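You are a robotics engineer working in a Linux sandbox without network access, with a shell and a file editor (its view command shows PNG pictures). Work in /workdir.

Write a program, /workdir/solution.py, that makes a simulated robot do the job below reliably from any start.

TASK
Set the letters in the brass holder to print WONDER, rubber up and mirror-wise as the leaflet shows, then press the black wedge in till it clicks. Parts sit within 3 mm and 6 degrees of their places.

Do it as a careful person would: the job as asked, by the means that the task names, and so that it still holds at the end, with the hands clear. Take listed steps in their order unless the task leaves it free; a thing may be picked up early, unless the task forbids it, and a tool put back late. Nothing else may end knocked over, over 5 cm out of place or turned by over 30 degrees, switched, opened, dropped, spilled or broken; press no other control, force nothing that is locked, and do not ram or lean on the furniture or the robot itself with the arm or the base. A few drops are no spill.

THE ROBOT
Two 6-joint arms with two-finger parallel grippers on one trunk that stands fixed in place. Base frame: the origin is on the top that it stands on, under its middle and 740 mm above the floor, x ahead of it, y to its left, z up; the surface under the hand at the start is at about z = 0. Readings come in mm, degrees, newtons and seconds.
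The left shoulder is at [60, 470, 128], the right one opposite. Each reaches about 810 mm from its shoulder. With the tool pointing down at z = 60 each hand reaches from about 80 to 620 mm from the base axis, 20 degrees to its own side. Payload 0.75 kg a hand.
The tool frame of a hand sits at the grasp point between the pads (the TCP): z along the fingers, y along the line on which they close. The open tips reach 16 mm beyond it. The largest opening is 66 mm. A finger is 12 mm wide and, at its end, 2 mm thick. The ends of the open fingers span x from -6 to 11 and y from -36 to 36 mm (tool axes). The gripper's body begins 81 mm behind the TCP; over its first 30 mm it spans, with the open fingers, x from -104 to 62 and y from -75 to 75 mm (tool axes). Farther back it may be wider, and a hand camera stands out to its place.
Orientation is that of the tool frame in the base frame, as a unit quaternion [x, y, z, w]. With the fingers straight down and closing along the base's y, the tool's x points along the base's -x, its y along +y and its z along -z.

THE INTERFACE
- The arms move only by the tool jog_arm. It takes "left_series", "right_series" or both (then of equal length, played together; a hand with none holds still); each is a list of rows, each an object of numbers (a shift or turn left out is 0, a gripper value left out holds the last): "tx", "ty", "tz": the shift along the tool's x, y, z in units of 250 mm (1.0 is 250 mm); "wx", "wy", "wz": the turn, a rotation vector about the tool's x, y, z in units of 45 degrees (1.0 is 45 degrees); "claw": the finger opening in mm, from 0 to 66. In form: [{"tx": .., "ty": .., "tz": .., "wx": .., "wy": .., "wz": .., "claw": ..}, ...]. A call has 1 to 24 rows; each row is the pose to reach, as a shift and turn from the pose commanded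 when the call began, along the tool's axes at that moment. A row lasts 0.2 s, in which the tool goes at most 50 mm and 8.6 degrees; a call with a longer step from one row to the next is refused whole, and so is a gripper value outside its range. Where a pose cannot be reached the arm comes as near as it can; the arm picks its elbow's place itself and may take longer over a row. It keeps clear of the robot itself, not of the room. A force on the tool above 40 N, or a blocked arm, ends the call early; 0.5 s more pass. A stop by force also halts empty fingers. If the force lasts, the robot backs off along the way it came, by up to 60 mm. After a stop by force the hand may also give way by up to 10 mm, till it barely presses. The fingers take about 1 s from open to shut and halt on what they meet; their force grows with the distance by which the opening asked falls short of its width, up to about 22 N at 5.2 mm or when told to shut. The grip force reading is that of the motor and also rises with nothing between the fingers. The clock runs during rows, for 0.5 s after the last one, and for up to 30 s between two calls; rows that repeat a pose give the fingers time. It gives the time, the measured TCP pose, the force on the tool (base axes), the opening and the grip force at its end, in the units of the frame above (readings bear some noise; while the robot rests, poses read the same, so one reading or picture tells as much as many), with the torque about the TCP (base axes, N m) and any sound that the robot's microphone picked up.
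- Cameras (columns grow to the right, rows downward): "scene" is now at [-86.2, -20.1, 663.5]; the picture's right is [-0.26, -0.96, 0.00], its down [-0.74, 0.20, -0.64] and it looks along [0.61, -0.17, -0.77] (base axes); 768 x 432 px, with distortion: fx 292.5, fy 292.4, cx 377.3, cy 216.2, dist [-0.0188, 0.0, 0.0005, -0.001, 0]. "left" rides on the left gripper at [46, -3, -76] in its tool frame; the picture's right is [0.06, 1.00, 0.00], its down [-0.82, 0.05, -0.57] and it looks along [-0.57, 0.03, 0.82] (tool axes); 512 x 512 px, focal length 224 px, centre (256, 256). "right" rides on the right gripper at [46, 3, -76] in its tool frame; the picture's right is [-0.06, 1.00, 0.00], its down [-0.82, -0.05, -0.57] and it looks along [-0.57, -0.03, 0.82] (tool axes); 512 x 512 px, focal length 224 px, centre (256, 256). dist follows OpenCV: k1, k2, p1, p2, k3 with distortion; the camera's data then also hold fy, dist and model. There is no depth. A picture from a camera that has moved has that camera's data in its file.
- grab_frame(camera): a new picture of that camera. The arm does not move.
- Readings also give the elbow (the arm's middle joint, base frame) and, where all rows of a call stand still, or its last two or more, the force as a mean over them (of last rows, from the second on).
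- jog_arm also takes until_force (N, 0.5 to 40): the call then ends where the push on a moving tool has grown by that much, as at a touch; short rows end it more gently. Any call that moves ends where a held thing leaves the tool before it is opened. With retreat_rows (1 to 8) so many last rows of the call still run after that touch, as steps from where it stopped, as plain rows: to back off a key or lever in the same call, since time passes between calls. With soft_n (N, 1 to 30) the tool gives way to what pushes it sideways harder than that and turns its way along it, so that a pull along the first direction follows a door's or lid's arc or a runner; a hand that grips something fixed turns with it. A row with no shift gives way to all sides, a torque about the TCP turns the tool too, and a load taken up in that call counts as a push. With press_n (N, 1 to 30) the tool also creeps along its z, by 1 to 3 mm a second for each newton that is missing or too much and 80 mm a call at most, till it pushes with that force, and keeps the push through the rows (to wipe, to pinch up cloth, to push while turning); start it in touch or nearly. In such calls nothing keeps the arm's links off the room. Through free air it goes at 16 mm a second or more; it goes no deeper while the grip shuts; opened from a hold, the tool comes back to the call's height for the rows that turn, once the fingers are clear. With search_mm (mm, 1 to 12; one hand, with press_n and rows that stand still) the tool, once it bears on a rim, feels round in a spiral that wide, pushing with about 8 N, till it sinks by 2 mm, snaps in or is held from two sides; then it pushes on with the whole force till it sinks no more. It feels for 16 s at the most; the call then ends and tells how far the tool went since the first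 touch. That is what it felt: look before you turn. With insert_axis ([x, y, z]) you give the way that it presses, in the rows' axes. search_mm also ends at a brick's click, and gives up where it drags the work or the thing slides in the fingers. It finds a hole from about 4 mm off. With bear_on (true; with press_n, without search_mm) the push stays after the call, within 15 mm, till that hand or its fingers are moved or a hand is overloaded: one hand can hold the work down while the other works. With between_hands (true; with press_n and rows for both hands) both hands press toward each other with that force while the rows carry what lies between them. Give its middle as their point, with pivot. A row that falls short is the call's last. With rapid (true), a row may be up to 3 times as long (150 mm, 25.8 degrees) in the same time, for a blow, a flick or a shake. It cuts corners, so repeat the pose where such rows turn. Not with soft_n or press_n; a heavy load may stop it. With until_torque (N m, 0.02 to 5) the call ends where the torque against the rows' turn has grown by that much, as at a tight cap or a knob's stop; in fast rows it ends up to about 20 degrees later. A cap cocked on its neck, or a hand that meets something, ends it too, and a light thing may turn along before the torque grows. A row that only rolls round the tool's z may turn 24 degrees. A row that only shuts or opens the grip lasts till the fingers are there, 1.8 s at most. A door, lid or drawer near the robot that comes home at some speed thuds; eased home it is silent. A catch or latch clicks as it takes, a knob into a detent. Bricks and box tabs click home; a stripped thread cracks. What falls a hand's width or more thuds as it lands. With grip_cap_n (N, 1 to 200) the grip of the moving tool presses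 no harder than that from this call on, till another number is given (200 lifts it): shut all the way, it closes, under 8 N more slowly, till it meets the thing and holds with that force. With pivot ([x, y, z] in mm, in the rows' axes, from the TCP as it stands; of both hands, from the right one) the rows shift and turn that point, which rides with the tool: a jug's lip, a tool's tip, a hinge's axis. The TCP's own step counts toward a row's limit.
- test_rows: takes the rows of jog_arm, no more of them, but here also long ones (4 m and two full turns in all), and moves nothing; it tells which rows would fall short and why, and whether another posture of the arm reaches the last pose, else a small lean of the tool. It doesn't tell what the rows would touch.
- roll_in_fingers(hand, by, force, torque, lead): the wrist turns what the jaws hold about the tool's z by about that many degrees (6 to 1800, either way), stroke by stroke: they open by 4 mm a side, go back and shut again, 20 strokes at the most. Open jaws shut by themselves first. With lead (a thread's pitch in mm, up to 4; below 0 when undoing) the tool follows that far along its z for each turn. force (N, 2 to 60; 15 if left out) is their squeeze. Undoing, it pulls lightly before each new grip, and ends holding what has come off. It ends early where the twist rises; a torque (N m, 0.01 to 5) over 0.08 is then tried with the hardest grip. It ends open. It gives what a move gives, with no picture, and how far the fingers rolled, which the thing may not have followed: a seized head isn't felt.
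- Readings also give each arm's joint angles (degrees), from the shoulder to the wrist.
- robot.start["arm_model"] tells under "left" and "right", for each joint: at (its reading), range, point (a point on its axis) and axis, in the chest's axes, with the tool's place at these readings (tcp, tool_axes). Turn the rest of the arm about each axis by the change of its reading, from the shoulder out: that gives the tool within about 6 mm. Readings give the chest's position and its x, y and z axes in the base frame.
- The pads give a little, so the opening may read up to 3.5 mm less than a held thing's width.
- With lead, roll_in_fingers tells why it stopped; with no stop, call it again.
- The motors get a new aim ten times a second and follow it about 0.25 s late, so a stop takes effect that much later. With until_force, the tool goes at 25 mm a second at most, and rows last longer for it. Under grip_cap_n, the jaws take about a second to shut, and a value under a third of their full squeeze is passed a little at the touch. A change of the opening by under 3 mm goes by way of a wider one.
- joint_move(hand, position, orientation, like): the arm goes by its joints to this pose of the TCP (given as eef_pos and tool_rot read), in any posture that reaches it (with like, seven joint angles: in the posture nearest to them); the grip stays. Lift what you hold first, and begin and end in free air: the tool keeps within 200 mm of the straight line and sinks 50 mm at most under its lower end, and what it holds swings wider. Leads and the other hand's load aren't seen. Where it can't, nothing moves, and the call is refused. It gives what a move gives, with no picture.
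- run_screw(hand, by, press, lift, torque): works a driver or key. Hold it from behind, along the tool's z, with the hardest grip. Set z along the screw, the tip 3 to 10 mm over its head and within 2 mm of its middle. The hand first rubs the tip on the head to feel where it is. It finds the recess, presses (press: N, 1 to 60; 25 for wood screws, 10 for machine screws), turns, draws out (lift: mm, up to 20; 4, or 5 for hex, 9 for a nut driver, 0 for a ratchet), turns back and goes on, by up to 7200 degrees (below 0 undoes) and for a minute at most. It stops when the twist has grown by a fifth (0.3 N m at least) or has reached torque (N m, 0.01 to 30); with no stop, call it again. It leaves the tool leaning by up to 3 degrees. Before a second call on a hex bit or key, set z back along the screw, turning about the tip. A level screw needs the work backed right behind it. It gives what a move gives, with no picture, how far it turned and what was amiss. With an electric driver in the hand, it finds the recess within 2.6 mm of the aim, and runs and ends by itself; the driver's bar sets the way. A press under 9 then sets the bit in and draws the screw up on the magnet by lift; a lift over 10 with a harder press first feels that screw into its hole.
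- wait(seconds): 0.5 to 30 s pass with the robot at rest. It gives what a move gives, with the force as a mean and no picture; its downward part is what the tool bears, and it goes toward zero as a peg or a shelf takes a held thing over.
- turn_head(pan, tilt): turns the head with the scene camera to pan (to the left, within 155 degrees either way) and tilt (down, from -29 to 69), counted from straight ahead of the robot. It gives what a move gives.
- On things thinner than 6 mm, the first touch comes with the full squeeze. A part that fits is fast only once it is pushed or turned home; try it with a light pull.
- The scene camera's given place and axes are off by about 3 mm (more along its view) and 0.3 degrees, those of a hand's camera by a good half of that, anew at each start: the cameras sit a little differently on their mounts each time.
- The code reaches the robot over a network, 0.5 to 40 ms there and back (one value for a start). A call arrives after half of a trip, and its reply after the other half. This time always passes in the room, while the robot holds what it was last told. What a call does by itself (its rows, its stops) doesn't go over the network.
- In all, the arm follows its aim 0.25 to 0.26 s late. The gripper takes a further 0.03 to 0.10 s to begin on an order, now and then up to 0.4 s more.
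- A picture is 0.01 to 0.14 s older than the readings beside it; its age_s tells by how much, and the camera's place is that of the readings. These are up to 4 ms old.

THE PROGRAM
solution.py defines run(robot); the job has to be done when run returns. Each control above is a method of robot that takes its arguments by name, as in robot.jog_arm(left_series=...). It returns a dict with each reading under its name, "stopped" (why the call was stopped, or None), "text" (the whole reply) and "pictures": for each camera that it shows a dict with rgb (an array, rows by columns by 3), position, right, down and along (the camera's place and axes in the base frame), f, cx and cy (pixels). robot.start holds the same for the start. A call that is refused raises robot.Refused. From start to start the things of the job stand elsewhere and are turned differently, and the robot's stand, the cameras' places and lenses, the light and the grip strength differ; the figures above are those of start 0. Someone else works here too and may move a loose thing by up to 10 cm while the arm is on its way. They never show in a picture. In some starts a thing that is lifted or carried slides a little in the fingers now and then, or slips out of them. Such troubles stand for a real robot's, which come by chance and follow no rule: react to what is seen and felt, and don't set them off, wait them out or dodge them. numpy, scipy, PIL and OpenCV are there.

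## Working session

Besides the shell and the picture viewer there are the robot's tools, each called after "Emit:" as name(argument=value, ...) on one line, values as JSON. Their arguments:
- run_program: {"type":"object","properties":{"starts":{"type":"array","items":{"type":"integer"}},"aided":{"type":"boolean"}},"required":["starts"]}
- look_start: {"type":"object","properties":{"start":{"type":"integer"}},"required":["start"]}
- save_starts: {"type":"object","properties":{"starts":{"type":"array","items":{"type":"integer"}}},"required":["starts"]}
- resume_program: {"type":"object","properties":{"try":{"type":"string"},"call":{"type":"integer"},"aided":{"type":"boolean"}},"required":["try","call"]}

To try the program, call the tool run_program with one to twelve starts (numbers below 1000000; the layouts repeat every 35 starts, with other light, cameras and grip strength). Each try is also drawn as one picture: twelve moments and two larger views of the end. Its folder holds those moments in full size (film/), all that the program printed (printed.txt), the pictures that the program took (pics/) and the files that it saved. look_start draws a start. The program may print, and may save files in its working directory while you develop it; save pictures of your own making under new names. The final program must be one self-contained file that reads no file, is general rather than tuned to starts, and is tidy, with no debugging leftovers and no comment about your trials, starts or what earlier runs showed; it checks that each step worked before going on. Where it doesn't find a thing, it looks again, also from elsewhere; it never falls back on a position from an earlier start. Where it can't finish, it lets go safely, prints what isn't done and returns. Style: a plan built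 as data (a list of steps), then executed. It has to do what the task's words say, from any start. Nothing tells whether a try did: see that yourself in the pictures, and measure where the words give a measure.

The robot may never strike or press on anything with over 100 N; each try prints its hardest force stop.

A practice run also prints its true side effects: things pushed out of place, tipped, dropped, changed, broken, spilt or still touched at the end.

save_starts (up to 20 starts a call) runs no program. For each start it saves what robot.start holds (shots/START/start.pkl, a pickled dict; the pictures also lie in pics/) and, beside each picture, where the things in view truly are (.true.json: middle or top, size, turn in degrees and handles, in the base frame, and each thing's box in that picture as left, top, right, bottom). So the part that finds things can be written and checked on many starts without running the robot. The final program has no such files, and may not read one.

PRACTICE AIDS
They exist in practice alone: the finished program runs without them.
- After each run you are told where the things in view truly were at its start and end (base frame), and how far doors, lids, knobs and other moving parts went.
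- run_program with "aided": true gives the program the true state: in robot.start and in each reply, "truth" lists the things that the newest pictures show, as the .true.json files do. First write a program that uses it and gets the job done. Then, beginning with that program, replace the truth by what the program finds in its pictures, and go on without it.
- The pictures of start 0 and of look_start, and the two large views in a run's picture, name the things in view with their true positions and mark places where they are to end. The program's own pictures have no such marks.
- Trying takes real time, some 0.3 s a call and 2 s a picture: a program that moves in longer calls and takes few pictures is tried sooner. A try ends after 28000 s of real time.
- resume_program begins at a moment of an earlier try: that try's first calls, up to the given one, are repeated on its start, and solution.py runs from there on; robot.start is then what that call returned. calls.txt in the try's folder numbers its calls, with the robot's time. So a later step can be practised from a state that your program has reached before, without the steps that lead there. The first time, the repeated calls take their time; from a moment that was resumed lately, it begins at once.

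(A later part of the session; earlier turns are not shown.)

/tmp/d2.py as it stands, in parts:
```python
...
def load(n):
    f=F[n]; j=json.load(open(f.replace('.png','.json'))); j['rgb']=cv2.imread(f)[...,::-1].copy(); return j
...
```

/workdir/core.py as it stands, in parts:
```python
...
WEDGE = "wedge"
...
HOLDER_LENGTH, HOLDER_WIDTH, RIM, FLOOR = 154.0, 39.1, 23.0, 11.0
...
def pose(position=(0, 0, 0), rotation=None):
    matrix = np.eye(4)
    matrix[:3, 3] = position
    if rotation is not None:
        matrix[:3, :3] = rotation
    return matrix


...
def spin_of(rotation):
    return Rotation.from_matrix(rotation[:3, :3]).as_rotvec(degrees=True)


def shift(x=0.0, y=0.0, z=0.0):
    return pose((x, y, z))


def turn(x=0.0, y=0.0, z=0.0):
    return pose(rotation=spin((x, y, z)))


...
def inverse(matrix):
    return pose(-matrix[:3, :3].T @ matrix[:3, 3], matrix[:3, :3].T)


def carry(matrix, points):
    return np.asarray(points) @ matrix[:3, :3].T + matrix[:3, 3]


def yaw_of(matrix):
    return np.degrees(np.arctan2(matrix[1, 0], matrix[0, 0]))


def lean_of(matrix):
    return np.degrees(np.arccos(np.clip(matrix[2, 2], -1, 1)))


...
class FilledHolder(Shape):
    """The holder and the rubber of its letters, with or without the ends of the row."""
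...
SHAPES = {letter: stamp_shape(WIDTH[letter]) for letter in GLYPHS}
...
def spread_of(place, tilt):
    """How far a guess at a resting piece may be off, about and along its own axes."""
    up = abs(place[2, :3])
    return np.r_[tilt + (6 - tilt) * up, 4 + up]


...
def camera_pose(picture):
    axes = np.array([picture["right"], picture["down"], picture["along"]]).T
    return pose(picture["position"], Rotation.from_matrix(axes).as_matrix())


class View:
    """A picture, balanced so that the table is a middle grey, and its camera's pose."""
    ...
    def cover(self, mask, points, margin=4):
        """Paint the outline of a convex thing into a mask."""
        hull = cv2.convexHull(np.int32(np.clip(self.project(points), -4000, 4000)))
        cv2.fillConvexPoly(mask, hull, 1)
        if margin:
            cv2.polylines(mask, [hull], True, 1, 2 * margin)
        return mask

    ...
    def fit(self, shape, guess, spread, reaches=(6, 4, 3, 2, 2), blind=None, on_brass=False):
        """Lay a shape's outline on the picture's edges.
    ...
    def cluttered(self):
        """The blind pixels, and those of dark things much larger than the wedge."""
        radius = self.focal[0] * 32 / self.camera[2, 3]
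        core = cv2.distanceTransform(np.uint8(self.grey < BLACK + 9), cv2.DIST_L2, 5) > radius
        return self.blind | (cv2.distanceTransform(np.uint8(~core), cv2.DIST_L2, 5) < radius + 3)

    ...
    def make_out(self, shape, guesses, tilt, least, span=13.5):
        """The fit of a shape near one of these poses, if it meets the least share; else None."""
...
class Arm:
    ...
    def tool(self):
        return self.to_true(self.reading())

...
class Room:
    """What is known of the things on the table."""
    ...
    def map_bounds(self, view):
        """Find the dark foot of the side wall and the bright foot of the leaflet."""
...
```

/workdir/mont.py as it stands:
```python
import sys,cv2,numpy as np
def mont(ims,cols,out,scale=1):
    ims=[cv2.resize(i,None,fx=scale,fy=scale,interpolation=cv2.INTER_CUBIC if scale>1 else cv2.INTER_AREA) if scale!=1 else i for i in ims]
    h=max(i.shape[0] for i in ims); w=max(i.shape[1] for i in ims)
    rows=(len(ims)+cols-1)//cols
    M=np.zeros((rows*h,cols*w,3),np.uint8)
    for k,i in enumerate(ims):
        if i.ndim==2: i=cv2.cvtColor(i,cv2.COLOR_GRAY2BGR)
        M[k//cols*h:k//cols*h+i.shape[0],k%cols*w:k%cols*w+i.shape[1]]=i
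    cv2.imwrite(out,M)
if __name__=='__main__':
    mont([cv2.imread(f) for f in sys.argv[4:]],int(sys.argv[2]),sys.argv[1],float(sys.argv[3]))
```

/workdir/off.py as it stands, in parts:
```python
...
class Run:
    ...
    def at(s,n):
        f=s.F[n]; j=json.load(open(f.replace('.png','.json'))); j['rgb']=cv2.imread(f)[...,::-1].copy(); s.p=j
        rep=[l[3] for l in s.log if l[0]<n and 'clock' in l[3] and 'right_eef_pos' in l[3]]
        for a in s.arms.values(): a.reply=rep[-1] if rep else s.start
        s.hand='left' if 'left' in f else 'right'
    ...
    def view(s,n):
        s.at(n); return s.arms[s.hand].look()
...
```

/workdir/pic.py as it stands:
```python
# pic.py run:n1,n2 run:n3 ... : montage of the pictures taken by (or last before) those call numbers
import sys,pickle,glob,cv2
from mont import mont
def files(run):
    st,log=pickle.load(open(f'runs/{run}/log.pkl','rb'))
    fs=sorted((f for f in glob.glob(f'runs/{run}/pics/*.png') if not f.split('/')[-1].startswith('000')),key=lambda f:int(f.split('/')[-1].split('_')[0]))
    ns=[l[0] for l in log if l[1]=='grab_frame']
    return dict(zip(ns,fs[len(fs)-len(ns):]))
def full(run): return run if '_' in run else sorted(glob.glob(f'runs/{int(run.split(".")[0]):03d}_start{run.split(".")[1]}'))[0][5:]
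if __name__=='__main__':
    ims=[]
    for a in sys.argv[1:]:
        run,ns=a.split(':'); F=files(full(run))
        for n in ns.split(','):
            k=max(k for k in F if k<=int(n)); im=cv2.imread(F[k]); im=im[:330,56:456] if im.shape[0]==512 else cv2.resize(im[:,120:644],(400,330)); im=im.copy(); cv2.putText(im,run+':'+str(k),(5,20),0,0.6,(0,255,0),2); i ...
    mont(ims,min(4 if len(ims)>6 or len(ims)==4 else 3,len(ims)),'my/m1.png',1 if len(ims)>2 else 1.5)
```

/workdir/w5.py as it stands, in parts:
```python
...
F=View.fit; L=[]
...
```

View /workdir/my/m1.png

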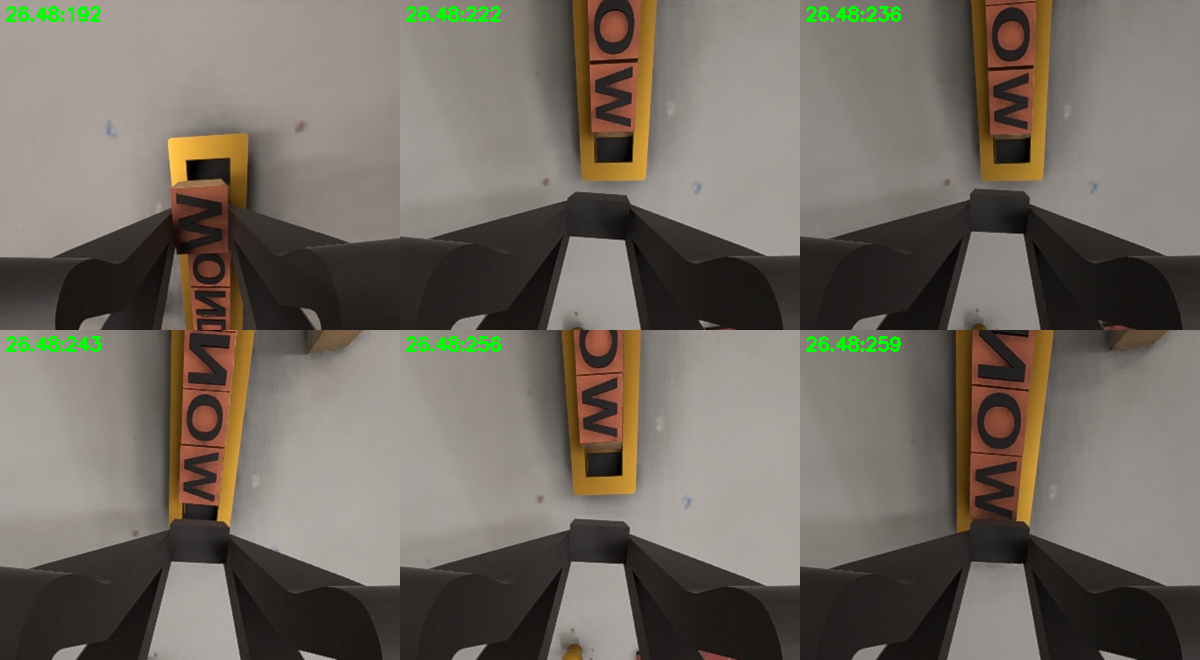

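```bash
cd /workdir && cat > q13.py <<'E'
# how well do holder / wedge / stamp fits recover an added tilt of the hand?
from off import *
import collections
res=collections.defaultdict(list)
rng=np.random.default_rng(0)
for run in sys.argv[1:]:
  r=Run(run); rec=pickle.load(open(f'runs/{r.run}/rec.pkl','rb'))
  for i,(n,name,a,k,st) in enumerate(rec[:-1]):
    if name=='sight_holder' and st['tilt']<1.0 and (not a or a[0]):
        v=r.view(n); v.camera=st['camera']; v.tool=st['tool']; H=rec[i+1][4]['holder']
        blind=v.blind.copy(); cnt=len(st['row'][:6])
        if st['held']: v.cover(blind,carry(v.tool@inverse(st['hold']),SHAPES[st['held']].corners))
        shape=FilledHolder(cnt,st['slack'],bool(st['held']))
        near=np.clip(carry(inverse(H),v.camera[:3,3])[0],-60,60)
        out=[]
        for roll in (0,4,-4):
            g=H@shift(near,0,RIM)@turn(x=roll)@shift(-near,0,-RIM)
            f=v.fit(shape,g,(3,3,5,5,5,5),(8,6,4,3,2,2),blind); out+=[spin_of(inverse(H)@f.pose)[0],f.share]
        res[('holder',bool(st['held']),min(cnt,3))].append(out)
    if name=='sight_piece' and st['tilt']<1.0:
        v=r.view(n); v.camera=st['camera']; v.tool=st['tool']; nm,g=a
        f=v.make_out(SHAPES[nm],[g],0.5,0.7)
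        if not f or lean_of(g)>10: continue
        for ax in (0,1):
          out=[]
          for roll in (0,4,-4):
            gg=f.pose@shift(z=20)@turn(*np.eye(3)[ax]*roll)@shift(z=-20)
            ff=v.fit(SHAPES[nm],gg,spread_of(gg,3),(4,3,2,2),v.cluttered()); out+=[spin_of(inverse(f.pose)@ff.pose)[ax],ff.share]
          res[('wedge' if nm==WEDGE else 'stamp',ax)].append(out)
np.set_printoptions(precision=2)
for k,v in sorted(res.items(),key=str): print(k,len(v),'mean',np.mean(v,0),'std',np.std(v,0))
E
timeout 560 python3 q13.py 26.44 26.18 26.45 26.46 26.47 26.49 26.50 26.66 25.40 25.41 25.42 25.43
```

```text
('holder', False, 1) 12 mean [ 0.13  0.99  0.64  0.99 -0.15  1.  ] std [1.45 0.01 1.71 0.02 1.31 0.01]
('holder', False, 2) 12 mean [ 0.37  0.99  0.52  0.99 -0.05  0.99] std [1.14 0.01 1.19 0.01 0.96 0.01]
('holder', False, 3) 48 mean [0.16 0.98 0.22 0.98 0.1  0.98] std [0.66 0.04 0.69 0.03 0.65 0.04]
('holder', True, 0) 12 mean [ 0.14  1.    1.68  1.   -1.65  1.  ] std [0.82 0.   1.52 0.   1.27 0.  ]
('holder', True, 1) 12 mean [0.2  1.   0.3  1.   0.11 1.  ] std [1.14 0.01 1.16 0.01 1.14 0.01]
('holder', True, 2) 12 mean [ 0.06  0.96  0.19  0.96 -0.03  0.95] std [0.76 0.03 0.77 0.03 0.76 0.03]
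('holder', True, 3) 48 mean [-0.02  0.95  0.18  0.95 -0.12  0.95] std [0.78 0.05 0.96 0.05 0.78 0.05]
('stamp', 0) 165 mean [-0.08  0.98  1.18  0.98 -1.37  0.98] std [0.68 0.04 1.52 0.04 1.48 0.05]
('stamp', 1) 165 mean [-0.04  0.98  0.38  0.98 -0.34  0.98] std [0.48 0.04 1.06 0.05 0.89 0.04]
('wedge', 0) 28 mean [ 0.    0.91  2.52  0.9  -2.99  0.91] std [0.36 0.11 1.27 0.11 1.28 0.1 ]
('wedge', 1) 28 mean [ 0.05  0.91  1.33  0.89 -1.87  0.89] std [0.67 0.11 1.63 0.11 2.05 0.11]
```

```bash
cd /workdir && grep -n -v "push\|  fit" runs/026_start79/res.txt | sed -n '/pick wedge/,$p' | cut -c1-230 | head -50; echo; grep -n -v "push\|  fit" runs/026_start51/res.txt | sed -n '/pick W/,$p' | cut -c1-230 | head -50
```

```text
106:413   273  pick wedge
107:416   277   survey -> A(263,-70,-87) S(338,-457,91) strangers [(242, -294), (222, -321), (300, -515)] H [ 177.6 -324.1   -1.5] [-0.  -0.  48.7]
108:418   279   study -> A(263,-70,-87) S(337,-459,91) wedge(299,-514,110) strangers [(242, -294), (222, -321)] off [ 0.1  0.4  0.4 -0.   0.4  0.5]
109:431   284   study -> A(263,-70,-87) S(337,-459,91) wedge(299,-512,110) strangers [(242, -294), (222, -321)] off [ 0.1  0.4  0.4 -0.   0.4  0.5]
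110:431   284   sight_piece -> [ 299.6 -512.6   -2.7] [  0.   -0.  110.1] true [ 299. -512.    0.] [  0.   0. 108.]
111:433   286   sight_piece -> [ 299.7 -513.1   -1.9] [  0.   -0.  110.4] true [ 299. -512.    0.] [  0.   0. 108.]
112:437   291  pick -> wedge right w 21.0 direct 0 hold [ 2.7 -0.  32.9] pitch 1
113:437   291  put_down wedge
117:446   305  put_down -> A(263,-70,-87) S(337,-459,91) wedge(290,-150,110) strangers [(242, -294), (222, -321)]
118:446   305  pick wedge
119:449   312   study -> A(263,-70,-87) S(337,-459,91) wedge(291,-149,110) strangers [(242, -294), (222, -321)] off [ 0.1  0.4  0.4 -0.   0.4  0.5]
120:449   312   sight_piece -> [ 291.8 -149.7   -2.8] [ -0.    0.  110.2] true [ 293. -153.    0.] [  0.   0. 108.]
121:451   314   sight_piece -> [ 291.7 -149.5   -1.9] [ -0.    0.  110.2] true [ 293. -153.    0.] [  0.   0. 108.]
122:455   319     SLID [-1.5 -0.   0.3] [-0.1  0.9 -0.1] {}
123:455   319  pick -> wedge right w 21.0 direct 0 hold [-3.  -0.  32.9] pitch 1
124:455   319  put_down wedge
128:464   330  put_down -> A(263,-70,-87) S(337,-459,91) wedge(290,-150,110) strangers [(242, -294), (222, -321)]
129:464   330  pick wedge
130:466   332   study -> A(263,-70,-87) S(337,-459,91) wedge(291,-148,110) strangers [(242, -294), (222, -321)] off [ 0.1  0.4  0.4 -0.   0.4  0.5]
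131:466   332   sight_piece -> [ 292.  -148.1   -2.3] [ -0.    0.  110.3] true [ 293. -151.    0.] [  0.   0. 108.]
132:468   334   sight_piece -> [ 291.7 -148.3   -2. ] [ -0.    0.  110.4] true [ 293. -151.    0.] [  0.   0. 108.]
133:472   339  pick -> wedge right w 21.0 direct 0 hold [-2.8 -0.1 33. ] pitch 0
134:472   339  put_down wedge
138:481   350  put_down -> A(263,-70,-87) S(337,-459,91) wedge(290,-150,110) strangers [(242, -294), (222, -321)]
139:481   350  pick wedge
140:483   352   study -> A(263,-70,-87) S(337,-459,91) wedge(290,-148,110) strangers [(242, -294), (222, -321)] off [ 0.1  0.4  0.4 -0.   0.4  0.5]
141:483   352   sight_piece -> [ 290.9 -148.2   -2.3] [ -0.   -0.  110.2] true [ 293. -152.    0.] [  0.   0. 108.]
142:485   354   sight_piece -> [ 291.1 -148.3   -1.7] [ -0.   -0.  110.3] true [ 293. -152.    0.] [  0.   0. 108.]
143:490   360  pick -> wedge right w 21.0 direct 0 hold [-2.2 -0.  33.5] pitch 0
144:490   360  put_down wedge
148:499   371  put_down -> A(263,-70,-87) S(337,-459,91) wedge(290,-150,110) strangers [(242, -294), (222, -321)]
149:499   371  pick wedge
150:501   373   study -> A(263,-70,-87) S(337,-459,91) wedge(290,-147,110) strangers [(242, -294), (222, -321)] off [0.1 0.4 0.4 0.  0.3 0.5]
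151:501   373   sight_piece -> [ 290.6 -147.7   -2.6] [ -0.    0.  110.2] true [ 292. -151.    0.] [  0.   0. 108.]
152:503   375   sight_piece -> [ 290.5 -148.    -2.3] [ -0.    0.  110.5] true [ 292. -151.    0.] [  0.   0. 108.]
153:507   380  pick -> wedge right w 21.0 direct 0 hold [-3.1  0.  33. ] pitch 0
154:507   380  put_down wedge
157:515   390  put_down -> A(263,-70,-87) S(337,-459,91) wedge(290,-150,110) strangers [(242, -294), (222, -321)]
158:515   390  pick wedge
159:518   400   study -> S(337,-459,91) wedge(289,-149,111) A(262,-65,-87) strangers [(242, -294), (222, -321)] off [0.1 0.4 0.4 0.1 0.3 0.5]
160:518   400   sight_piece -> [ 289.4 -149.2   -2.3] [ -0.    0.  111.2] true [ 291. -153.    0.] [  0.   0. 109.]
161:520   402   sight_piece -> [ 289.6 -149.1   -1.7] [  0.    0.  110.9] true [ 291. -153.    0.] [  0.   0. 109.]
162:524   408     SLID [-0.2  1.7 -0.9] [-0.8  0.8 -0. ] {}
163:524   408  pick -> wedge right w 13.1 direct 0 hold [-0.3  1.5 34.5] pitch -1
164:524   408  put_down wedge
168:533   419  put_down -> S(337,-459,91) A(262,-65,-87) wedge(320,-120,111) strangers [(242, -294), (222, -321)]
169:533   419  pick wedge
170:535   421   study -> S(337,-459,91) A(262,-65,-87) wedge(321,-119,111) strangers [(242, -294), (222, -321)] off [0.1 0.4 0.4 0.  0.3 0.5]
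171:535   421   sight_piece -> [ 321.8 -119.2   -1.8] [ -0.   -0.  111.5] true [ 323. -123.    0.] [  0.   0. 110.]
172:537   423   sight_piece -> [ 322.1 -119.6   -1.7] [  0.    0.  111.5] true [ 323. -123.    0.] [  0.   0. 110.]

117:283   280  pick W
118:285   283   study -> A(220,-14,-89) S(291,-412,88) wedge(419,-59,-177) W(283,-59,1) strangers [(287, -238)] off [-0.2 -0.  -0.  -1.2  1.   2. ]
119:285   283   sight_piece -> [283.9 -59.2  -4. ] [0. 0. 1.] true [284. -63.   0.] [0. 0. 4.]
120:287   285   !! pick the W is not where it was
121:287   285  recover 
122:288   287  pick W
123:290   289   study -> A(220,-14,-89) S(291,-412,88) wedge(419,-60,3) W(339,-81,2) strangers [(287, -238)] off [-0.2 -0.1 -0.1 -1.2  1.   2. ]
124:292   291   study -> A(220,-14,-89) S(291,-412,88) wedge(419,-60,3) W(341,-78,2) strangers [(287, -238)] off [-0.2 -0.1 -0.1 -1.2  1.   2. ]
125:292   291   sight_piece -> [341.8 -78.4  -3.5] [0.  0.  2.8] true [342. -81.   0.] [0. 0. 5.]
126:294   293   sight_piece -> [340.8 -77.6  -3.3] [0.  0.  2.9] true [342. -81.   0.] [0. 0. 5.]
127:299   299  pick -> W right w 25.9 direct 0 hold [ 0.1  4.4 32.5] pitch -0
128:299   299  put_down W
132:308   310  put_down -> A(220,-14,-89) S(291,-412,88) wedge(419,-60,3) W(290,-90,2) strangers [(287, -238)]
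133:308   310  pick W
134:310   312   study -> A(220,-14,-89) S(291,-412,88) wedge(419,-60,3) W(291,-89,3) strangers [(287, -238)] off [-0.2 -0.2 -0.2 -1.   0.9  2.1]
135:310   312   sight_piece -> [292.  -89.3  -3.1] [0. 0. 3.] true [292. -93.   0.] [0. 0. 6.]
136:312   314   sight_piece -> [291.2 -88.4  -3.5] [0.  0.  3.3] true [292. -93.   0.] [0. 0. 6.]
137:317   320     SLID [ 0.2 -1.4  0.9] [ 0.1 -0.4 -0.5] {}
138:317   320  pick -> W right w 25.9 direct 0 hold [ 0.   4.8 32.7] pitch -0
139:317   320  put_down W
143:326   331  put_down -> A(220,-14,-89) S(291,-412,88) wedge(419,-60,3) W(290,-90,3) strangers [(287, -238)]
144:326   331  pick W
145:328   333   study -> A(220,-14,-89) S(291,-412,88) wedge(419,-60,3) W(292,-88,2) strangers [(287, -238)] off [-0.2 -0.3 -0.3 -0.8  0.8  2.1]
146:328   333   sight_piece -> [292.3 -88.1  -2.9] [0.  0.  2.8] true [293. -92.   0.] [0. 0. 6.]
147:330   335   sight_piece -> [291.4 -87.6  -3.2] [0.  0.  3.3] true [293. -92.   0.] [0. 0. 6.]
148:337   344  pick -> W right w 25.9 direct 0 hold [ 0.   4.6 32.3] pitch -0
149:337   344  put_down W
153:346   356  put_down -> A(220,-14,-89) S(291,-412,88) wedge(419,-60,3) W(290,-90,3) strangers [(287, -238)]
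154:346   356  pick W
155:348   357   study -> A(220,-14,-89) S(291,-412,88) wedge(419,-60,3) W(292,-87,2) strangers [(287, -238)] off [-0.2 -0.3 -0.3 -0.7  0.7  2.1]
156:348   357   sight_piece -> [292.6 -87.4  -3.2] [0.  0.  2.9] true [293. -92.   0.] [0. 0. 6.]
157:350   360   sight_piece -> [291.7 -87.1  -3.6] [0.  0.  3.3] true [293. -92.   0.] [0. 0. 6.]
158:354   365     SLID [ 0.1 -1.1  1.1] [ 0.6 -0.3 -0.6] {}
159:354   365  pick -> W right w 25.9 direct 0 hold [ 0.1  4.5 31.1] pitch 1
160:354   365  put_down W
165:364   377  put_down -> A(220,-14,-89) S(291,-412,88) wedge(419,-60,3) W(290,-90,3) strangers [(287, -238)]
166:364   377  pick W
167:366   379   study -> A(220,-14,-89) S(291,-412,88) wedge(419,-60,3) W(293,-87,3) strangers [(287, -238)] off [-0.2 -0.4 -0.4 -0.6  0.6  2.1]
168:366   379   sight_piece -> [293.4 -87.7  -3.3] [0.  0.  3.4] true [294. -92.   0.] [0. 0. 6.]
169:368   381   sight_piece -> [292.3 -87.4  -3.7] [0.  0.  3.1] true [294. -92.   0.] [0. 0. 6.]
170:372   386  pick -> W right w 25.9 direct 0 hold [-0.   4.1 31.8] pitch 1
171:372   386  put_down W
175:381   397  put_down -> A(220,-14,-89) S(291,-412,88) wedge(419,-60,3) W(290,-90,2) strangers [(287, -238)]
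176:381   397  pick W
177:383   399   study -> A(220,-14,-89) S(291,-412,88) wedge(419,-60,3) W(293,-87,2) strangers [(287, -238)] off [-0.2 -0.4 -0.4 -0.6  0.6  2.1]
178:383   399   sight_piece -> [293.2 -87.3  -3.4] [0.  0.  2.4] true [294. -92.   0.] [0. 0. 5.]
179:385   401   sight_piece -> [292.5 -87.4  -3.7] [0.  0.  2.3] true [294. -92.   0.] [0. 0. 5.]
180:389   406     SLID [ 0.  -1.2  1. ] [ 0.5 -0.2 -0.1] {}
181:389   406  pick -> W right w 25.9 direct 0 hold [ 0.1  4.2 31.3] pitch 1
182:389   406  put_down W
```

```bash
cd /workdir && grep -n -v "  fit" runs/026_start53/res.txt | sed -n '/pick D/,/pick N/p' | cut -c1-250 | head -120; grep -n "287, -238" runs/026_start51/res.txt | head -2 | cut -c1-250
```

```text
38:115    91  pick D
39:130   100   study -> S(346,-469,94) A(270,-72,-88) N(322,-112,97) D(257,-211,-141) O(357,-331,39) strangers [(380, -76), (175, -416)] off [ 0.1 -0.4 -0.4  5.5 -0.6 -0.4]
40:130   100   sight_piece -> [ 256.9 -211.7   -3.7] [  -0.    -0.  -141.8] true [ 248. -208.    0.] [  -0.   -0. -144.]
41:132   102   !! pick the D is not where it was
42:132   102  recover 
43:133   104  pick D
44:135   105   study -> S(346,-469,94) A(270,-72,-88) N(322,-112,97) O(357,-331,39) D(227,-164,-143) strangers [(380, -76), (175, -416), (287, -254)] off [ 0.  -0.4 -0.4  5.6 -0.6 -0.4]
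45:149   108   study -> S(346,-469,94) A(270,-72,-88) N(322,-112,97) O(357,-331,39) D(229,-163,-143) strangers [(380, -76), (175, -416), (291, -251)] off [ 0.  -0.4 -0.4  5.6 -0.6 -0.4]
46:149   108   sight_piece -> [ 229.7 -163.9   -4.1] [   0.     0.  -143.7] true [ 220. -161.    0.] [  -0.   -0. -146.]
47:151   110   sight_piece -> [ 228.3 -163.9   -4.8] [   0.     0.  -144.1] true [ 220. -161.    0.] [  -0.   -0. -146.]
48:154   115   !! pick the D has left the fingers
49:154   115  recover 
50:155   116  STOP stopped in row 2 (right hand): the held thing left the tool; the commanded pose is now the measured one
51:155   116  recover 
52:160   125  survey -> S(346,-469,94) A(270,-72,-88) N(322,-112,97) O(357,-331,39) strangers [(291, -251), (380, -76), (202, -167), (126, -606), (175, -416), (79, -609)] H [ 225.4 -312.     0. ] [ 0.   0.  49.5]
53:160   125  pick D
54:165   128   study -> S(346,-469,94) A(270,-72,-88) N(322,-112,97) O(357,-331,39) wedge(187,-429,147) strangers [(291, -251), (380, -76), (202, -167), (126, -606), (79, -609)] off [ 0.  -0.3 -0.3  5.6 -0.6 -0.4]
55:168   131   study -> S(346,-469,94) A(270,-72,-88) N(322,-112,97) wedge(187,-429,147) O(352,-333,39) strangers [(380, -76), (202, -167), (126, -606), (79, -609)] off [ 0.  -0.3 -0.3  5.6 -0.6 -0.4]
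56:170   134   study -> S(346,-469,94) N(322,-112,97) wedge(187,-429,147) O(352,-333,39) A(274,-68,-88) strangers [(380, -76), (126, -606), (79, -609), (216, -173)] off [ 0.  -0.3 -0.3  5.6 -0.6 -0.4]
57:172   137   study -> S(346,-469,94) N(322,-112,97) wedge(187,-429,147) O(352,-333,39) A(274,-68,-88) W(387,-79,165) strangers [(126, -606), (79, -609), (216, -173)] off [ 0.  -0.3 -0.3  5.6 -0.6 -0.4]
58:188   144   study -> S(346,-469,94) N(322,-112,97) wedge(167,-423,147) O(352,-333,39) A(274,-68,-88) W(387,-79,165) strangers [(79, -609), (216, -173)] off [ 0.  -0.3 -0.3  5.6 -0.6 -0.4]
59:259   156   STOP stopped in row 10 (right hand): the force on the tool passed its limit at 41 N (the readings are from after the stop); the commanded pose is now the measured one
60:259   156   !! pick stopped in row 10 (right hand): the force on the tool passed its limit at 41 N (the readings are from after the stop); the commanded pose is now the measured one
61:259   156  recover 
62:259   156  pick D
63:271   158   STOP stopped in row 6 (right hand): the force on the tool passed its limit at 40 N (the readings are from after the stop); the commanded pose is now the measured one
64:271   158   !! pick stopped in row 6 (right hand): the force on the tool passed its limit at 40 N (the readings are from after the stop); the commanded pose is now the measured one
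65:271   158  recover 
66:271   158  pick D
67:284   161   study -> S(346,-469,94) N(322,-112,97) wedge(167,-423,147) O(352,-333,39) A(274,-68,-88) W(387,-79,165) strangers [(216, -173)] off [ 0.  -0.3 -0.3  5.6 -0.6 -0.4]
68:341   169   study -> S(346,-469,94) N(322,-112,97) wedge(167,-423,147) O(352,-333,39) A(274,-68,-88) W(387,-79,165) strangers [(280, -245), (218, -171)] off [ 0.  -0.3 -0.3  5.6 -0.6 -0.4]
69:343   172   study -> S(346,-469,94) N(322,-112,97) wedge(167,-423,147) O(352,-333,39) A(274,-68,-88) W(387,-79,165) strangers [(218, -171)] off [ 0.  -0.3 -0.3  5.6 -0.6 -0.4]
70:353   176   study -> S(346,-469,94) N(322,-112,97) wedge(167,-423,147) O(352,-333,39) W(387,-79,165) D(230,-162,53,L90) A(272,-57,-89) strangers [] off [ 0.  -0.3 -0.3  5.6 -0.6 -0.4]
71:353   176   sight_piece -> [ 225.2 -153.3   10.6] [ 106.5   34.9 -106.5] true [ 207. -170.    0.] [ 0.  0. 34.]
72:355   178   sight_piece -> [ 222.2 -152.6   10.6] [ 106.9   34.4 -106.9] true [ 207. -170.    0.] [ 0.  0. 34.]
73:360   184     SLID [ 0.9 -0.2  1.2] [ 0.2 -0.   0.4] {}
74:360   184  pick -> D right w 20.8 direct 0 hold [-11.9   0.4  21.2] pitch -56
75:360   184  put_down D
76:372   196     SLID [ 1.1 -0.1 -0.5] [-0.4 -2.4  0.1] {}
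77:374   200     push piece [157.  105.7   5.8] [  19.9    7.8 -132.7] F [4.3 1.9 7.4] w 20.8
78:375   201     push piece [157.1 105.6   5.9] [  19.7    7.2 -132.2] F [-1.1  0.7 16.1] w 20.8
79:378   205  put_down -> S(346,-469,94) N(322,-112,97) wedge(167,-423,147) O(352,-333,39) W(387,-79,165) A(272,-57,-89) D(230,-150,-84) strangers []
80:378   205  pick D
81:388   208   study -> S(346,-469,94) wedge(167,-423,147) O(352,-333,39) W(387,-79,165) A(272,-57,-89) D(227,-146,-84) N(330,-107,97) strangers [] off [ 0.1  0.1  0.1  5.6 -1.4  0.3]
82:388   208   sight_piece -> [ 227.5 -147.1   -4.5] [ -0.    0.  -84.6] true [ 218. -145.    0.] [  0.   0. -87.]
83:390   210   sight_piece -> [ 226.3 -146.9   -4.8] [ -0.    0.  -85.1] true [ 218. -145.    0.] [  0.   0. -87.]
84:394   215  pick -> D right w 20.8 direct 1 hold [ 2.1  0.2 32.8] pitch -0
85:394   215  insert D cost 0.0 slack 0 entry 8
86:396   220   sight_holder -> piece [ 9.6 15.1 63.4] [ 0.1 -0.6 -1.6] TRUE D dxyz [ 8.5 14.7 63. ] yaw -1 tilt 1
87:399   223   sight_holder -> piece [10.4  0.8 31.1] [ 5.1 -0.1  0. ] TRUE D dxyz [ 9.5 -1.6 31. ] yaw 0 tilt 5
88:402   227     push piece [ 8.3  4.2 21.5] [ 4.9 -0.2  0.2] F [-1.5  0.3 13.4] w 20.8
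89:403   229     push piece [ 7.8 -0.2 21.4] [ 4.9 -0.4  0.2] F [-0.9  0.6 -0.7] w 20.8
90:404   230     push piece [ 7.2 -0.4 17.3] [ 0.3  0.3 -0.1] F [ 2.  -0.1  0.6] w 20.8
91:405   231     push piece [ 7.8 -0.2 11.6] [ 0.  -0.2 -0.2] F [-0.5  0.3  8.7] w 20.8
92:406   235     push piece [ 0.7 -0.2 13.7] [-0.1 -0.9  0.4] F [7.  0.2 0.4] w 20.8
93:411   242  sight_holder -> [ 233.6 -323.    -2. ] [-0.   0.  51.4] 
94:411   242  check_row -> slack 1.0 TRUE D dxyz [ 0.4  0.2 11. ] yaw 0 tilt 0
95:411   242  pick N
93:257   242   study -> A(220,-14,-89) S(291,-412,88) wedge(421,-54,4) W(288,-59,2) O(407,-251,115) strangers [(287, -238)] off [-0.2 -0.  -0.  -1.4  0.9  1.8]
118:285   283   study -> A(220,-14,-89) S(291,-412,88) wedge(419,-59,-177) W(283,-59,1) strangers [(287, -238)] off [-0.2 -0.  -0.  -1.2  1.   2. ]
```

```bash
cd /workdir && cat pic.py | head -30; ls runs/026_start53/pics | head -60 | tr '\n' ' '; python3 pic.py 26.53:4,160,188,135 26.51:257 26.79:416
```

```text
# pic.py run:n1,n2 run:n3 ... : montage of the pictures taken by (or last before) those call numbers
import sys,pickle,glob,cv2
from mont import mont
def files(run):
    st,log=pickle.load(open(f'runs/{run}/log.pkl','rb'))
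    fs=sorted((f for f in glob.glob(f'runs/{run}/pics/*.png') if not f.split('/')[-1].startswith('000')),key=lambda f:int(f.split('/')[-1].split('_')[0]))
    ns=[l[0] for l in log if l[1]=='grab_frame']
    return dict(zip(ns,fs[len(fs)-len(ns):]))
def full(run): return run if '_' in run else sorted(glob.glob(f'runs/{int(run.split(".")[0]):03d}_start{run.split(".")[1]}'))[0][5:]
if __name__=='__main__':
    ims=[]
    for a in sys.argv[1:]:
        run,ns=a.split(':'); F=files(full(run))
        for n in ns.split(','):
            k=max(k for k in F if k<=int(n)); im=cv2.imread(F[k]); im=im[:330,56:456] if im.shape[0]==512 else cv2.resize(im[:,120:644],(400,330)); im=im.copy(); cv2.putText(im,run+':'+str(k),(5,20),0,0.6,(0,255,0),2); ims.append(im)
    mont(ims,min(4 if len(ims)>6 or len(ims)==4 else 3,len(ims)),'my/m1.png',1 if len(ims)>2 else 1.5)
000_left.json 000_left.png 000_right.json 000_right.png 000_scene.json 000_scene.png 001_left.json 001_left.png 002_right.json 002_right.png 004_scene.json 004_scene.png 007_right.json 007_right.png 010_right.json 010_right.png 043_right.json 043_right.png 045_right.json 045_right.png 050_right.json 050_right.png 057_right.json 057_right.png 064_right.json 064_right.png 081_right.json 081_right.png 084_right.json 084_right.png 098_right.json 098_right.png 101_right.json 101_right.png 106_right.json 106_right.png 110_right.json 110_right.png 114_right.json 114_right.png 130_right.json 130_right.png 146_right.json 146_right.png 148_right.json 148_right.png 152_right.json 152_right.png 166_right.json 166_right.png 168_right.json 168_right.png 179_scene.json 179_scene.png 184_right.json 184_right.png 187_right.json 187_right.png 190_right.json 190_right.png 
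```

View /workdir/my/m1.png

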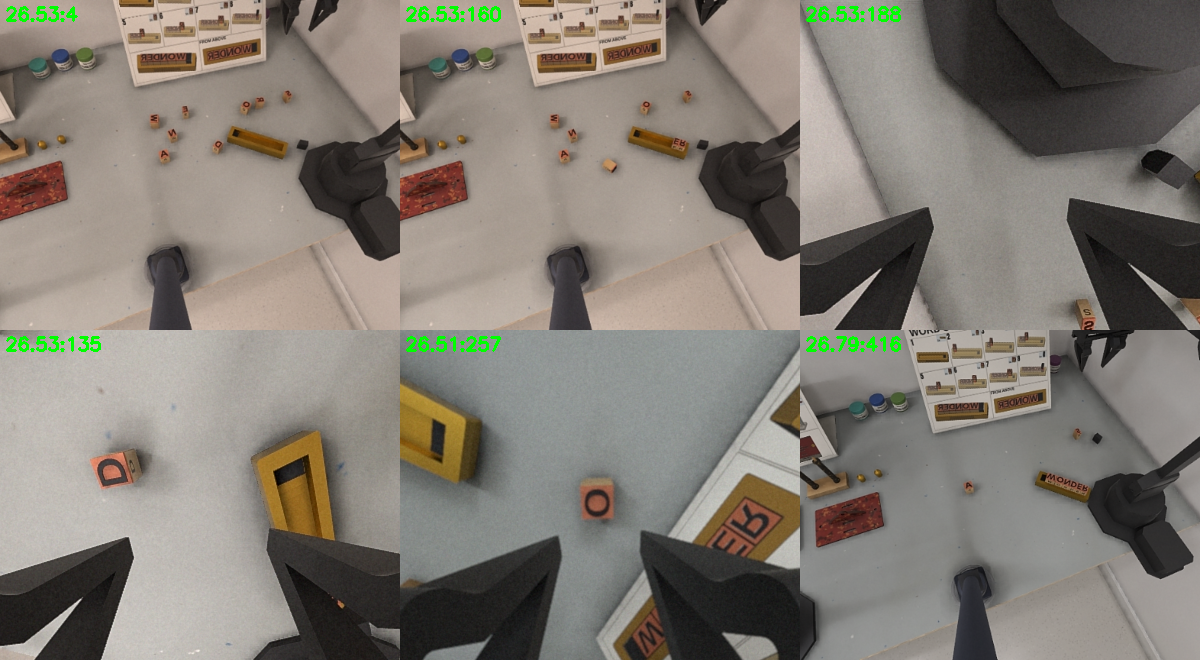

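```bash
cd /workdir && cat > q14.py <<'E'
from off import *
import glob
for d in sorted(glob.glob('runs/02[3-6]_start*')):
    r=Run(d[5:]); out=[]
    for n in r.F:
        if 'scene' in r.F[n]:
            r.at(n); v=View(r.p,camera_pose(r.p)); room=Room({}); room.map_bounds(v); out.append((int(room.wall),int(room.leaflet[0,3]),int(yaw_of(room.leaflet))))
    T={t['name']:t for t in r.start.get('truth',[])}
    print(d[5:],int(d.split('start')[1])%35,out,T.get('shrine column',{}).get('centre'))
E
timeout 500 python3 q14.py
```

```text
Traceback (most recent call last):
  File "/workdir/q14.py", line 4, in <module>
    r=Run(d[5:]); out=[]
  File "/workdir/off.py", line 9, in __init__
    s.run=run=full(run); s.F=files(run); s.start,s.log=pickle.load(open(f'runs/{run}/log.pkl','rb')); s.Refused=Exception
                             ~~~~~^^^^^
  File "/workdir/pic.py", line 5, in files
    st,log=pickle.load(open(f'runs/{run}/log.pkl','rb'))
                       ~~~~^^^^^^^^^^^^^^^^^^^^^^^^^^^^
FileNotFoundError: [Errno 2] No such file or directory: 'runs/023_start14/log.pkl'
```

```bash
cd /workdir && sed -i "s/02\[3-6\]_start/02[4-6]_start/" q14.py && timeout 500 python3 q14.py
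```

```text
024_start14 14 [(-634, 480, -2)] [373.0, 285.0, 69.0]
024_start18 18 [(-635, 528, -4)] [423.0, 285.0, 69.0]
024_start29 29 [(-590, 528, -1), (-590, 528, -1), (-590, 528, -1), (-591, 528, -1), (-590, 528, -1)] [423.0, 395.0, 69.0]
024_start30 30 [(-594, 506, -6)] [423.0, 335.0, 69.0]
024_start31 31 [(-591, 414, 2), (-590, 414, 2), (-590, 414, 2), (-590, 414, 2), (-590, 414, 2), (-590, 414, 2), (-590, 414, 2)] [323.0, 335.0, 69.0]
024_start32 32 [(-595, 516, 2)] [423.0, 335.0, 69.0]
024_start33 33 [(-585, 516, 2), (-585, 516, 2)] [423.0, 335.0, 69.0]
024_start34 34 [(-598, 540, 1), (-598, 540, 1)] [423.0, 335.0, 69.0]
025_start18 18 [(-635, 528, -5), (-635, 528, -5), (-635, 528, -4), (-635, 528, -4), (-635, 528, -4), (-635, 528, -4), (-636, 528, -5)] [423.0, 285.0, 69.0]
025_start32 32 [(-596, 519, 2)] [423.0, 335.0, 69.0]
025_start35 0 [(-591, 528, 1)] [423.0, 335.0, 69.0]
025_start36 1 [(-591, 534, 0), (-592, 534, 0), (-592, 534, 0)] [423.0, 335.0, 69.0]
025_start37 2 [(-587, 522, -5)] [423.0, 335.0, 69.0]
025_start38 3 [(-595, 531, 1)] [423.0, 335.0, 69.0]
025_start39 4 [(-592, 504, 0), (-593, 504, 0)] [423.0, 335.0, 69.0]
025_start40 5 [(-597, 480, -1)] [373.0, 335.0, 69.0]
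025_start41 6 [(-584, 522, 2)] [423.0, 335.0, 69.0]
025_start42 7 [(-604, 423, -8)] [323.0, 335.0, 69.0]
025_start43 8 [(-643, 534, -1)] [423.0, 285.0, 69.0]
025_start44 9 [(-642, 492, -4)] [423.0, 285.0, 69.0]
026_start18 18 [(-635, 528, -4)] [423.0, 285.0, 69.0]
026_start44 9 [(-642, 492, -4)] [423.0, 285.0, 69.0]
026_start45 10 [(-599, 429, 5), (-599, 429, 5)] [373.0, 335.0, 69.0]
026_start46 11 [(-599, 516, 0)] [423.0, 335.0, 69.0]
026_start47 12 [(-592, 513, -1), (-592, 513, -1), (-597, 513, -1), (-588, 513, -1)] [423.0, 335.0, 69.0]
026_start48 13 [(-594, 525, -2), (-594, 525, -2), (-594, 525, -2), (-594, 525, -2), (-594, 525, -2)] [423.0, 395.0, 69.0]
026_start49 14 [(-644, 483, -3)] [373.0, 285.0, 69.0]
026_start50 15 [(-593, 468, 1)] [373.0, 395.0, 69.0]
026_start51 16 [(-594, 480, 0), (-594, 480, 0)] [373.0, 335.0, 69.0]
026_start53 18 [(-636, 525, -5), (-637, 525, -5)] [423.0, 285.0, 69.0]
026_start66 31 [(-588, 423, 2), (-588, 423, 2), (-588, 423, 2), (-588, 423, 1), (-588, 423, 2), (-588, 423, 1)] [323.0, 335.0, 69.0]
026_start79 9 [(-646, 504, -4), (-645, 504, -4), (-646, 504, -4), (-645, 504, -4), (-646, 504, -4)] [423.0, 285.0, 69.0]
```

```bash
cd /workdir && python3 - <<'E'
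from off import *
r=Run('26.53')
for n,name,k,o in r.log:
    if 186<=n<=285 and name in('jog_arm','joint_move'):
        t=pose(o['right_eef_pos'],Rotation.from_quat(o['right_tool_rot']).as_matrix())
        print(n,name,len(k.get('right_series',[])),o['right_eef_pos'],'z',t[:3,2].round(2).tolist(),'F',o['right_force'],o['right_joint angles'],o['right_elbow'],o['stopped'])
        if o['stopped']: print(o['text'][:900])
E
```

```text
186 jog_arm 15 [365.4, -382.6, 130.7] z [0.0, -0.1, -1.0] F [2.2, 1.8, 1.0] [19.3, -3.6, 0.0, 113.5, -5.5, 71.8, 20.0] [97.9, -457.2, 430.9] None
187 jog_arm 14 [161.4, -546.4, 113.0] z [-0.06, -0.07, -1.0] F [1.2, -1.0, 0.9] [-28.7, -43.1, 0.0, 147.8, -5.4, 76.3, -28.3] [-81.9, -392.0, 388.2] None
257 jog_arm 20 [368.2, -357.8, 133.1] z [0.02, -0.09, -1.0] F [-1.7, -1.2, -0.5] [23.3, -2.3, 0.0, 111.3, -5.7, 72.1, -74.7] [104.0, -450.9, 429.9] None
258 jog_arm 19 [315.1, -533.9, 126.3] z [-0.04, -0.09, -1.0] F [2.8, -0.3, -0.3] [-10.0, -13.6, 0.0, 124.8, -5.6, 70.2, -157.0] [47.0, -468.0, 433.9] None
259 jog_arm 19 [196.1, -590.8, 119.6] z [-0.05, -0.02, -1.0] F [-0.8, 1.3, 0.0] [-38.5, -29.7, 0.0, 139.0, -2.9, 72.1, -164.2] [-15.9, -410.0, 418.2] stopped in row 10 (right hand): the force on the tool passed its limit at 41 N (the readings are from after the stop); the commanded pose is now the measured one
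clock: 155.8
left_eef_pos: [395.9, 469.9, 202.9]
left_tool_rot: [-0.001, 1.0, 0.0, -0.005]
left_force: [0.7, 0.4, 0.3]
left_ft_torque: [0.02, -0.03, 0.02]
left_grip_width: 66.0
left_grasp_force: 0.2
left_joint angles: [0.0, -3.8, 0.0, 99.3, 0.0, 85.2, 0.0]
left_elbow: [98.9, 470.1, 430.9]
right_eef_pos: [196.1, -590.8, 119.6]
right_tool_rot: [0.893, -0.45, -0.016, 0.021]
right_force: [-0.8, 1.3, 0.0]
right_ft_torque: [0.06, 0.06, -0.01]
right_grip_width: 59.8
right_grasp_force: 0.1
right_joint angles: [-38.5, -29.7, 0.0, 139.0, -2.9, 72.1, -164.2]
right_elbow: [-15.9, -410.0, 418.2]
right joints allow a turn about the tool's z of: [340.0, -10.0]
chest position: [0.0, 0.1, 128.1]
chest axes: [[1.0, -0.0002, 0.0], [0.0002, 1.0, 0.0], [0.0, 0.0, 1.0]]
head pan, tilt: [-20.0, 62.1]
stops so far: 1, the hardest at 41 N
stopped in row 10 (right hand): the force on the tool passed its limit at 
271 jog_arm 12 [156.4, -587.6, 120.6] z [-0.02, -0.01, -1.0] F [-1.3, 1.1, -1.6] [-49.0, -37.4, 0.0, 143.3, -1.2, 74.5, -168.4] [-29.1, -367.9, 402.9] stopped in row 6 (right hand): the force on the tool passed its limit at 40 N (the readings are from after the stop); the commanded pose is now the measured one
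clock: 157.6
left_eef_pos: [396.0, 469.9, 202.9]
left_tool_rot: [-0.001, 1.0, 0.0, -0.005]
left_force: [-0.4, -0.2, -0.6]
left_ft_torque: [0.0, 0.03, 0.0]
left_grip_width: 66.0
left_grasp_force: 0.1
left_joint angles: [0.0, -3.8, 0.0, 99.3, 0.0, 85.2, 0.0]
left_elbow: [98.9, 470.1, 430.9]
right_eef_pos: [156.4, -587.6, 120.6]
right_tool_rot: [0.864, -0.503, -0.008, 0.008]
right_force: [-1.3, 1.1, -1.6]
right_ft_torque: [0.05, 0.03, 0.0]
right_grip_width: 59.8
right_grasp_force: 0.0
right_joint angles: [-49.0, -37.4, 0.0, 143.3, -1.2, 74.5, -168.4]
right_elbow: [-29.1, -367.9, 402.9]
right joints allow a turn about the tool's z of: [340.0, 0.0]
chest position: [-0.1, 0.1, 128.1]
chest axes: [[1.0, -0.0004, 0.0], [0.0004, 1.0, 0.0], [0.0, 0.0, 1.0]]
head pan, tilt: [-20.0, 62.1]
stops so far: 2, the hardest at 41 N
stopped in row 6 (right hand): the force on the tool passed its limit at 40
282 jog_arm 11 [49.8, -561.8, 116.5] z [-0.09, -0.0, -1.0] F [0.7, -0.7, 1.4] [-85.4, -53.6, 0.0, 151.0, -5.1, 82.8, -147.1] [44.0, -265.1, 354.0] None
283 joint_move 0 [44.0, -555.4, 113.9] z [-0.09, 0.01, -1.0] F [0.3, -1.5, 0.3] [-88.4, -54.5, 0.0, 151.8, -5.3, 83.6, -148.0] [54.1, -260.0, 351.2] None
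```

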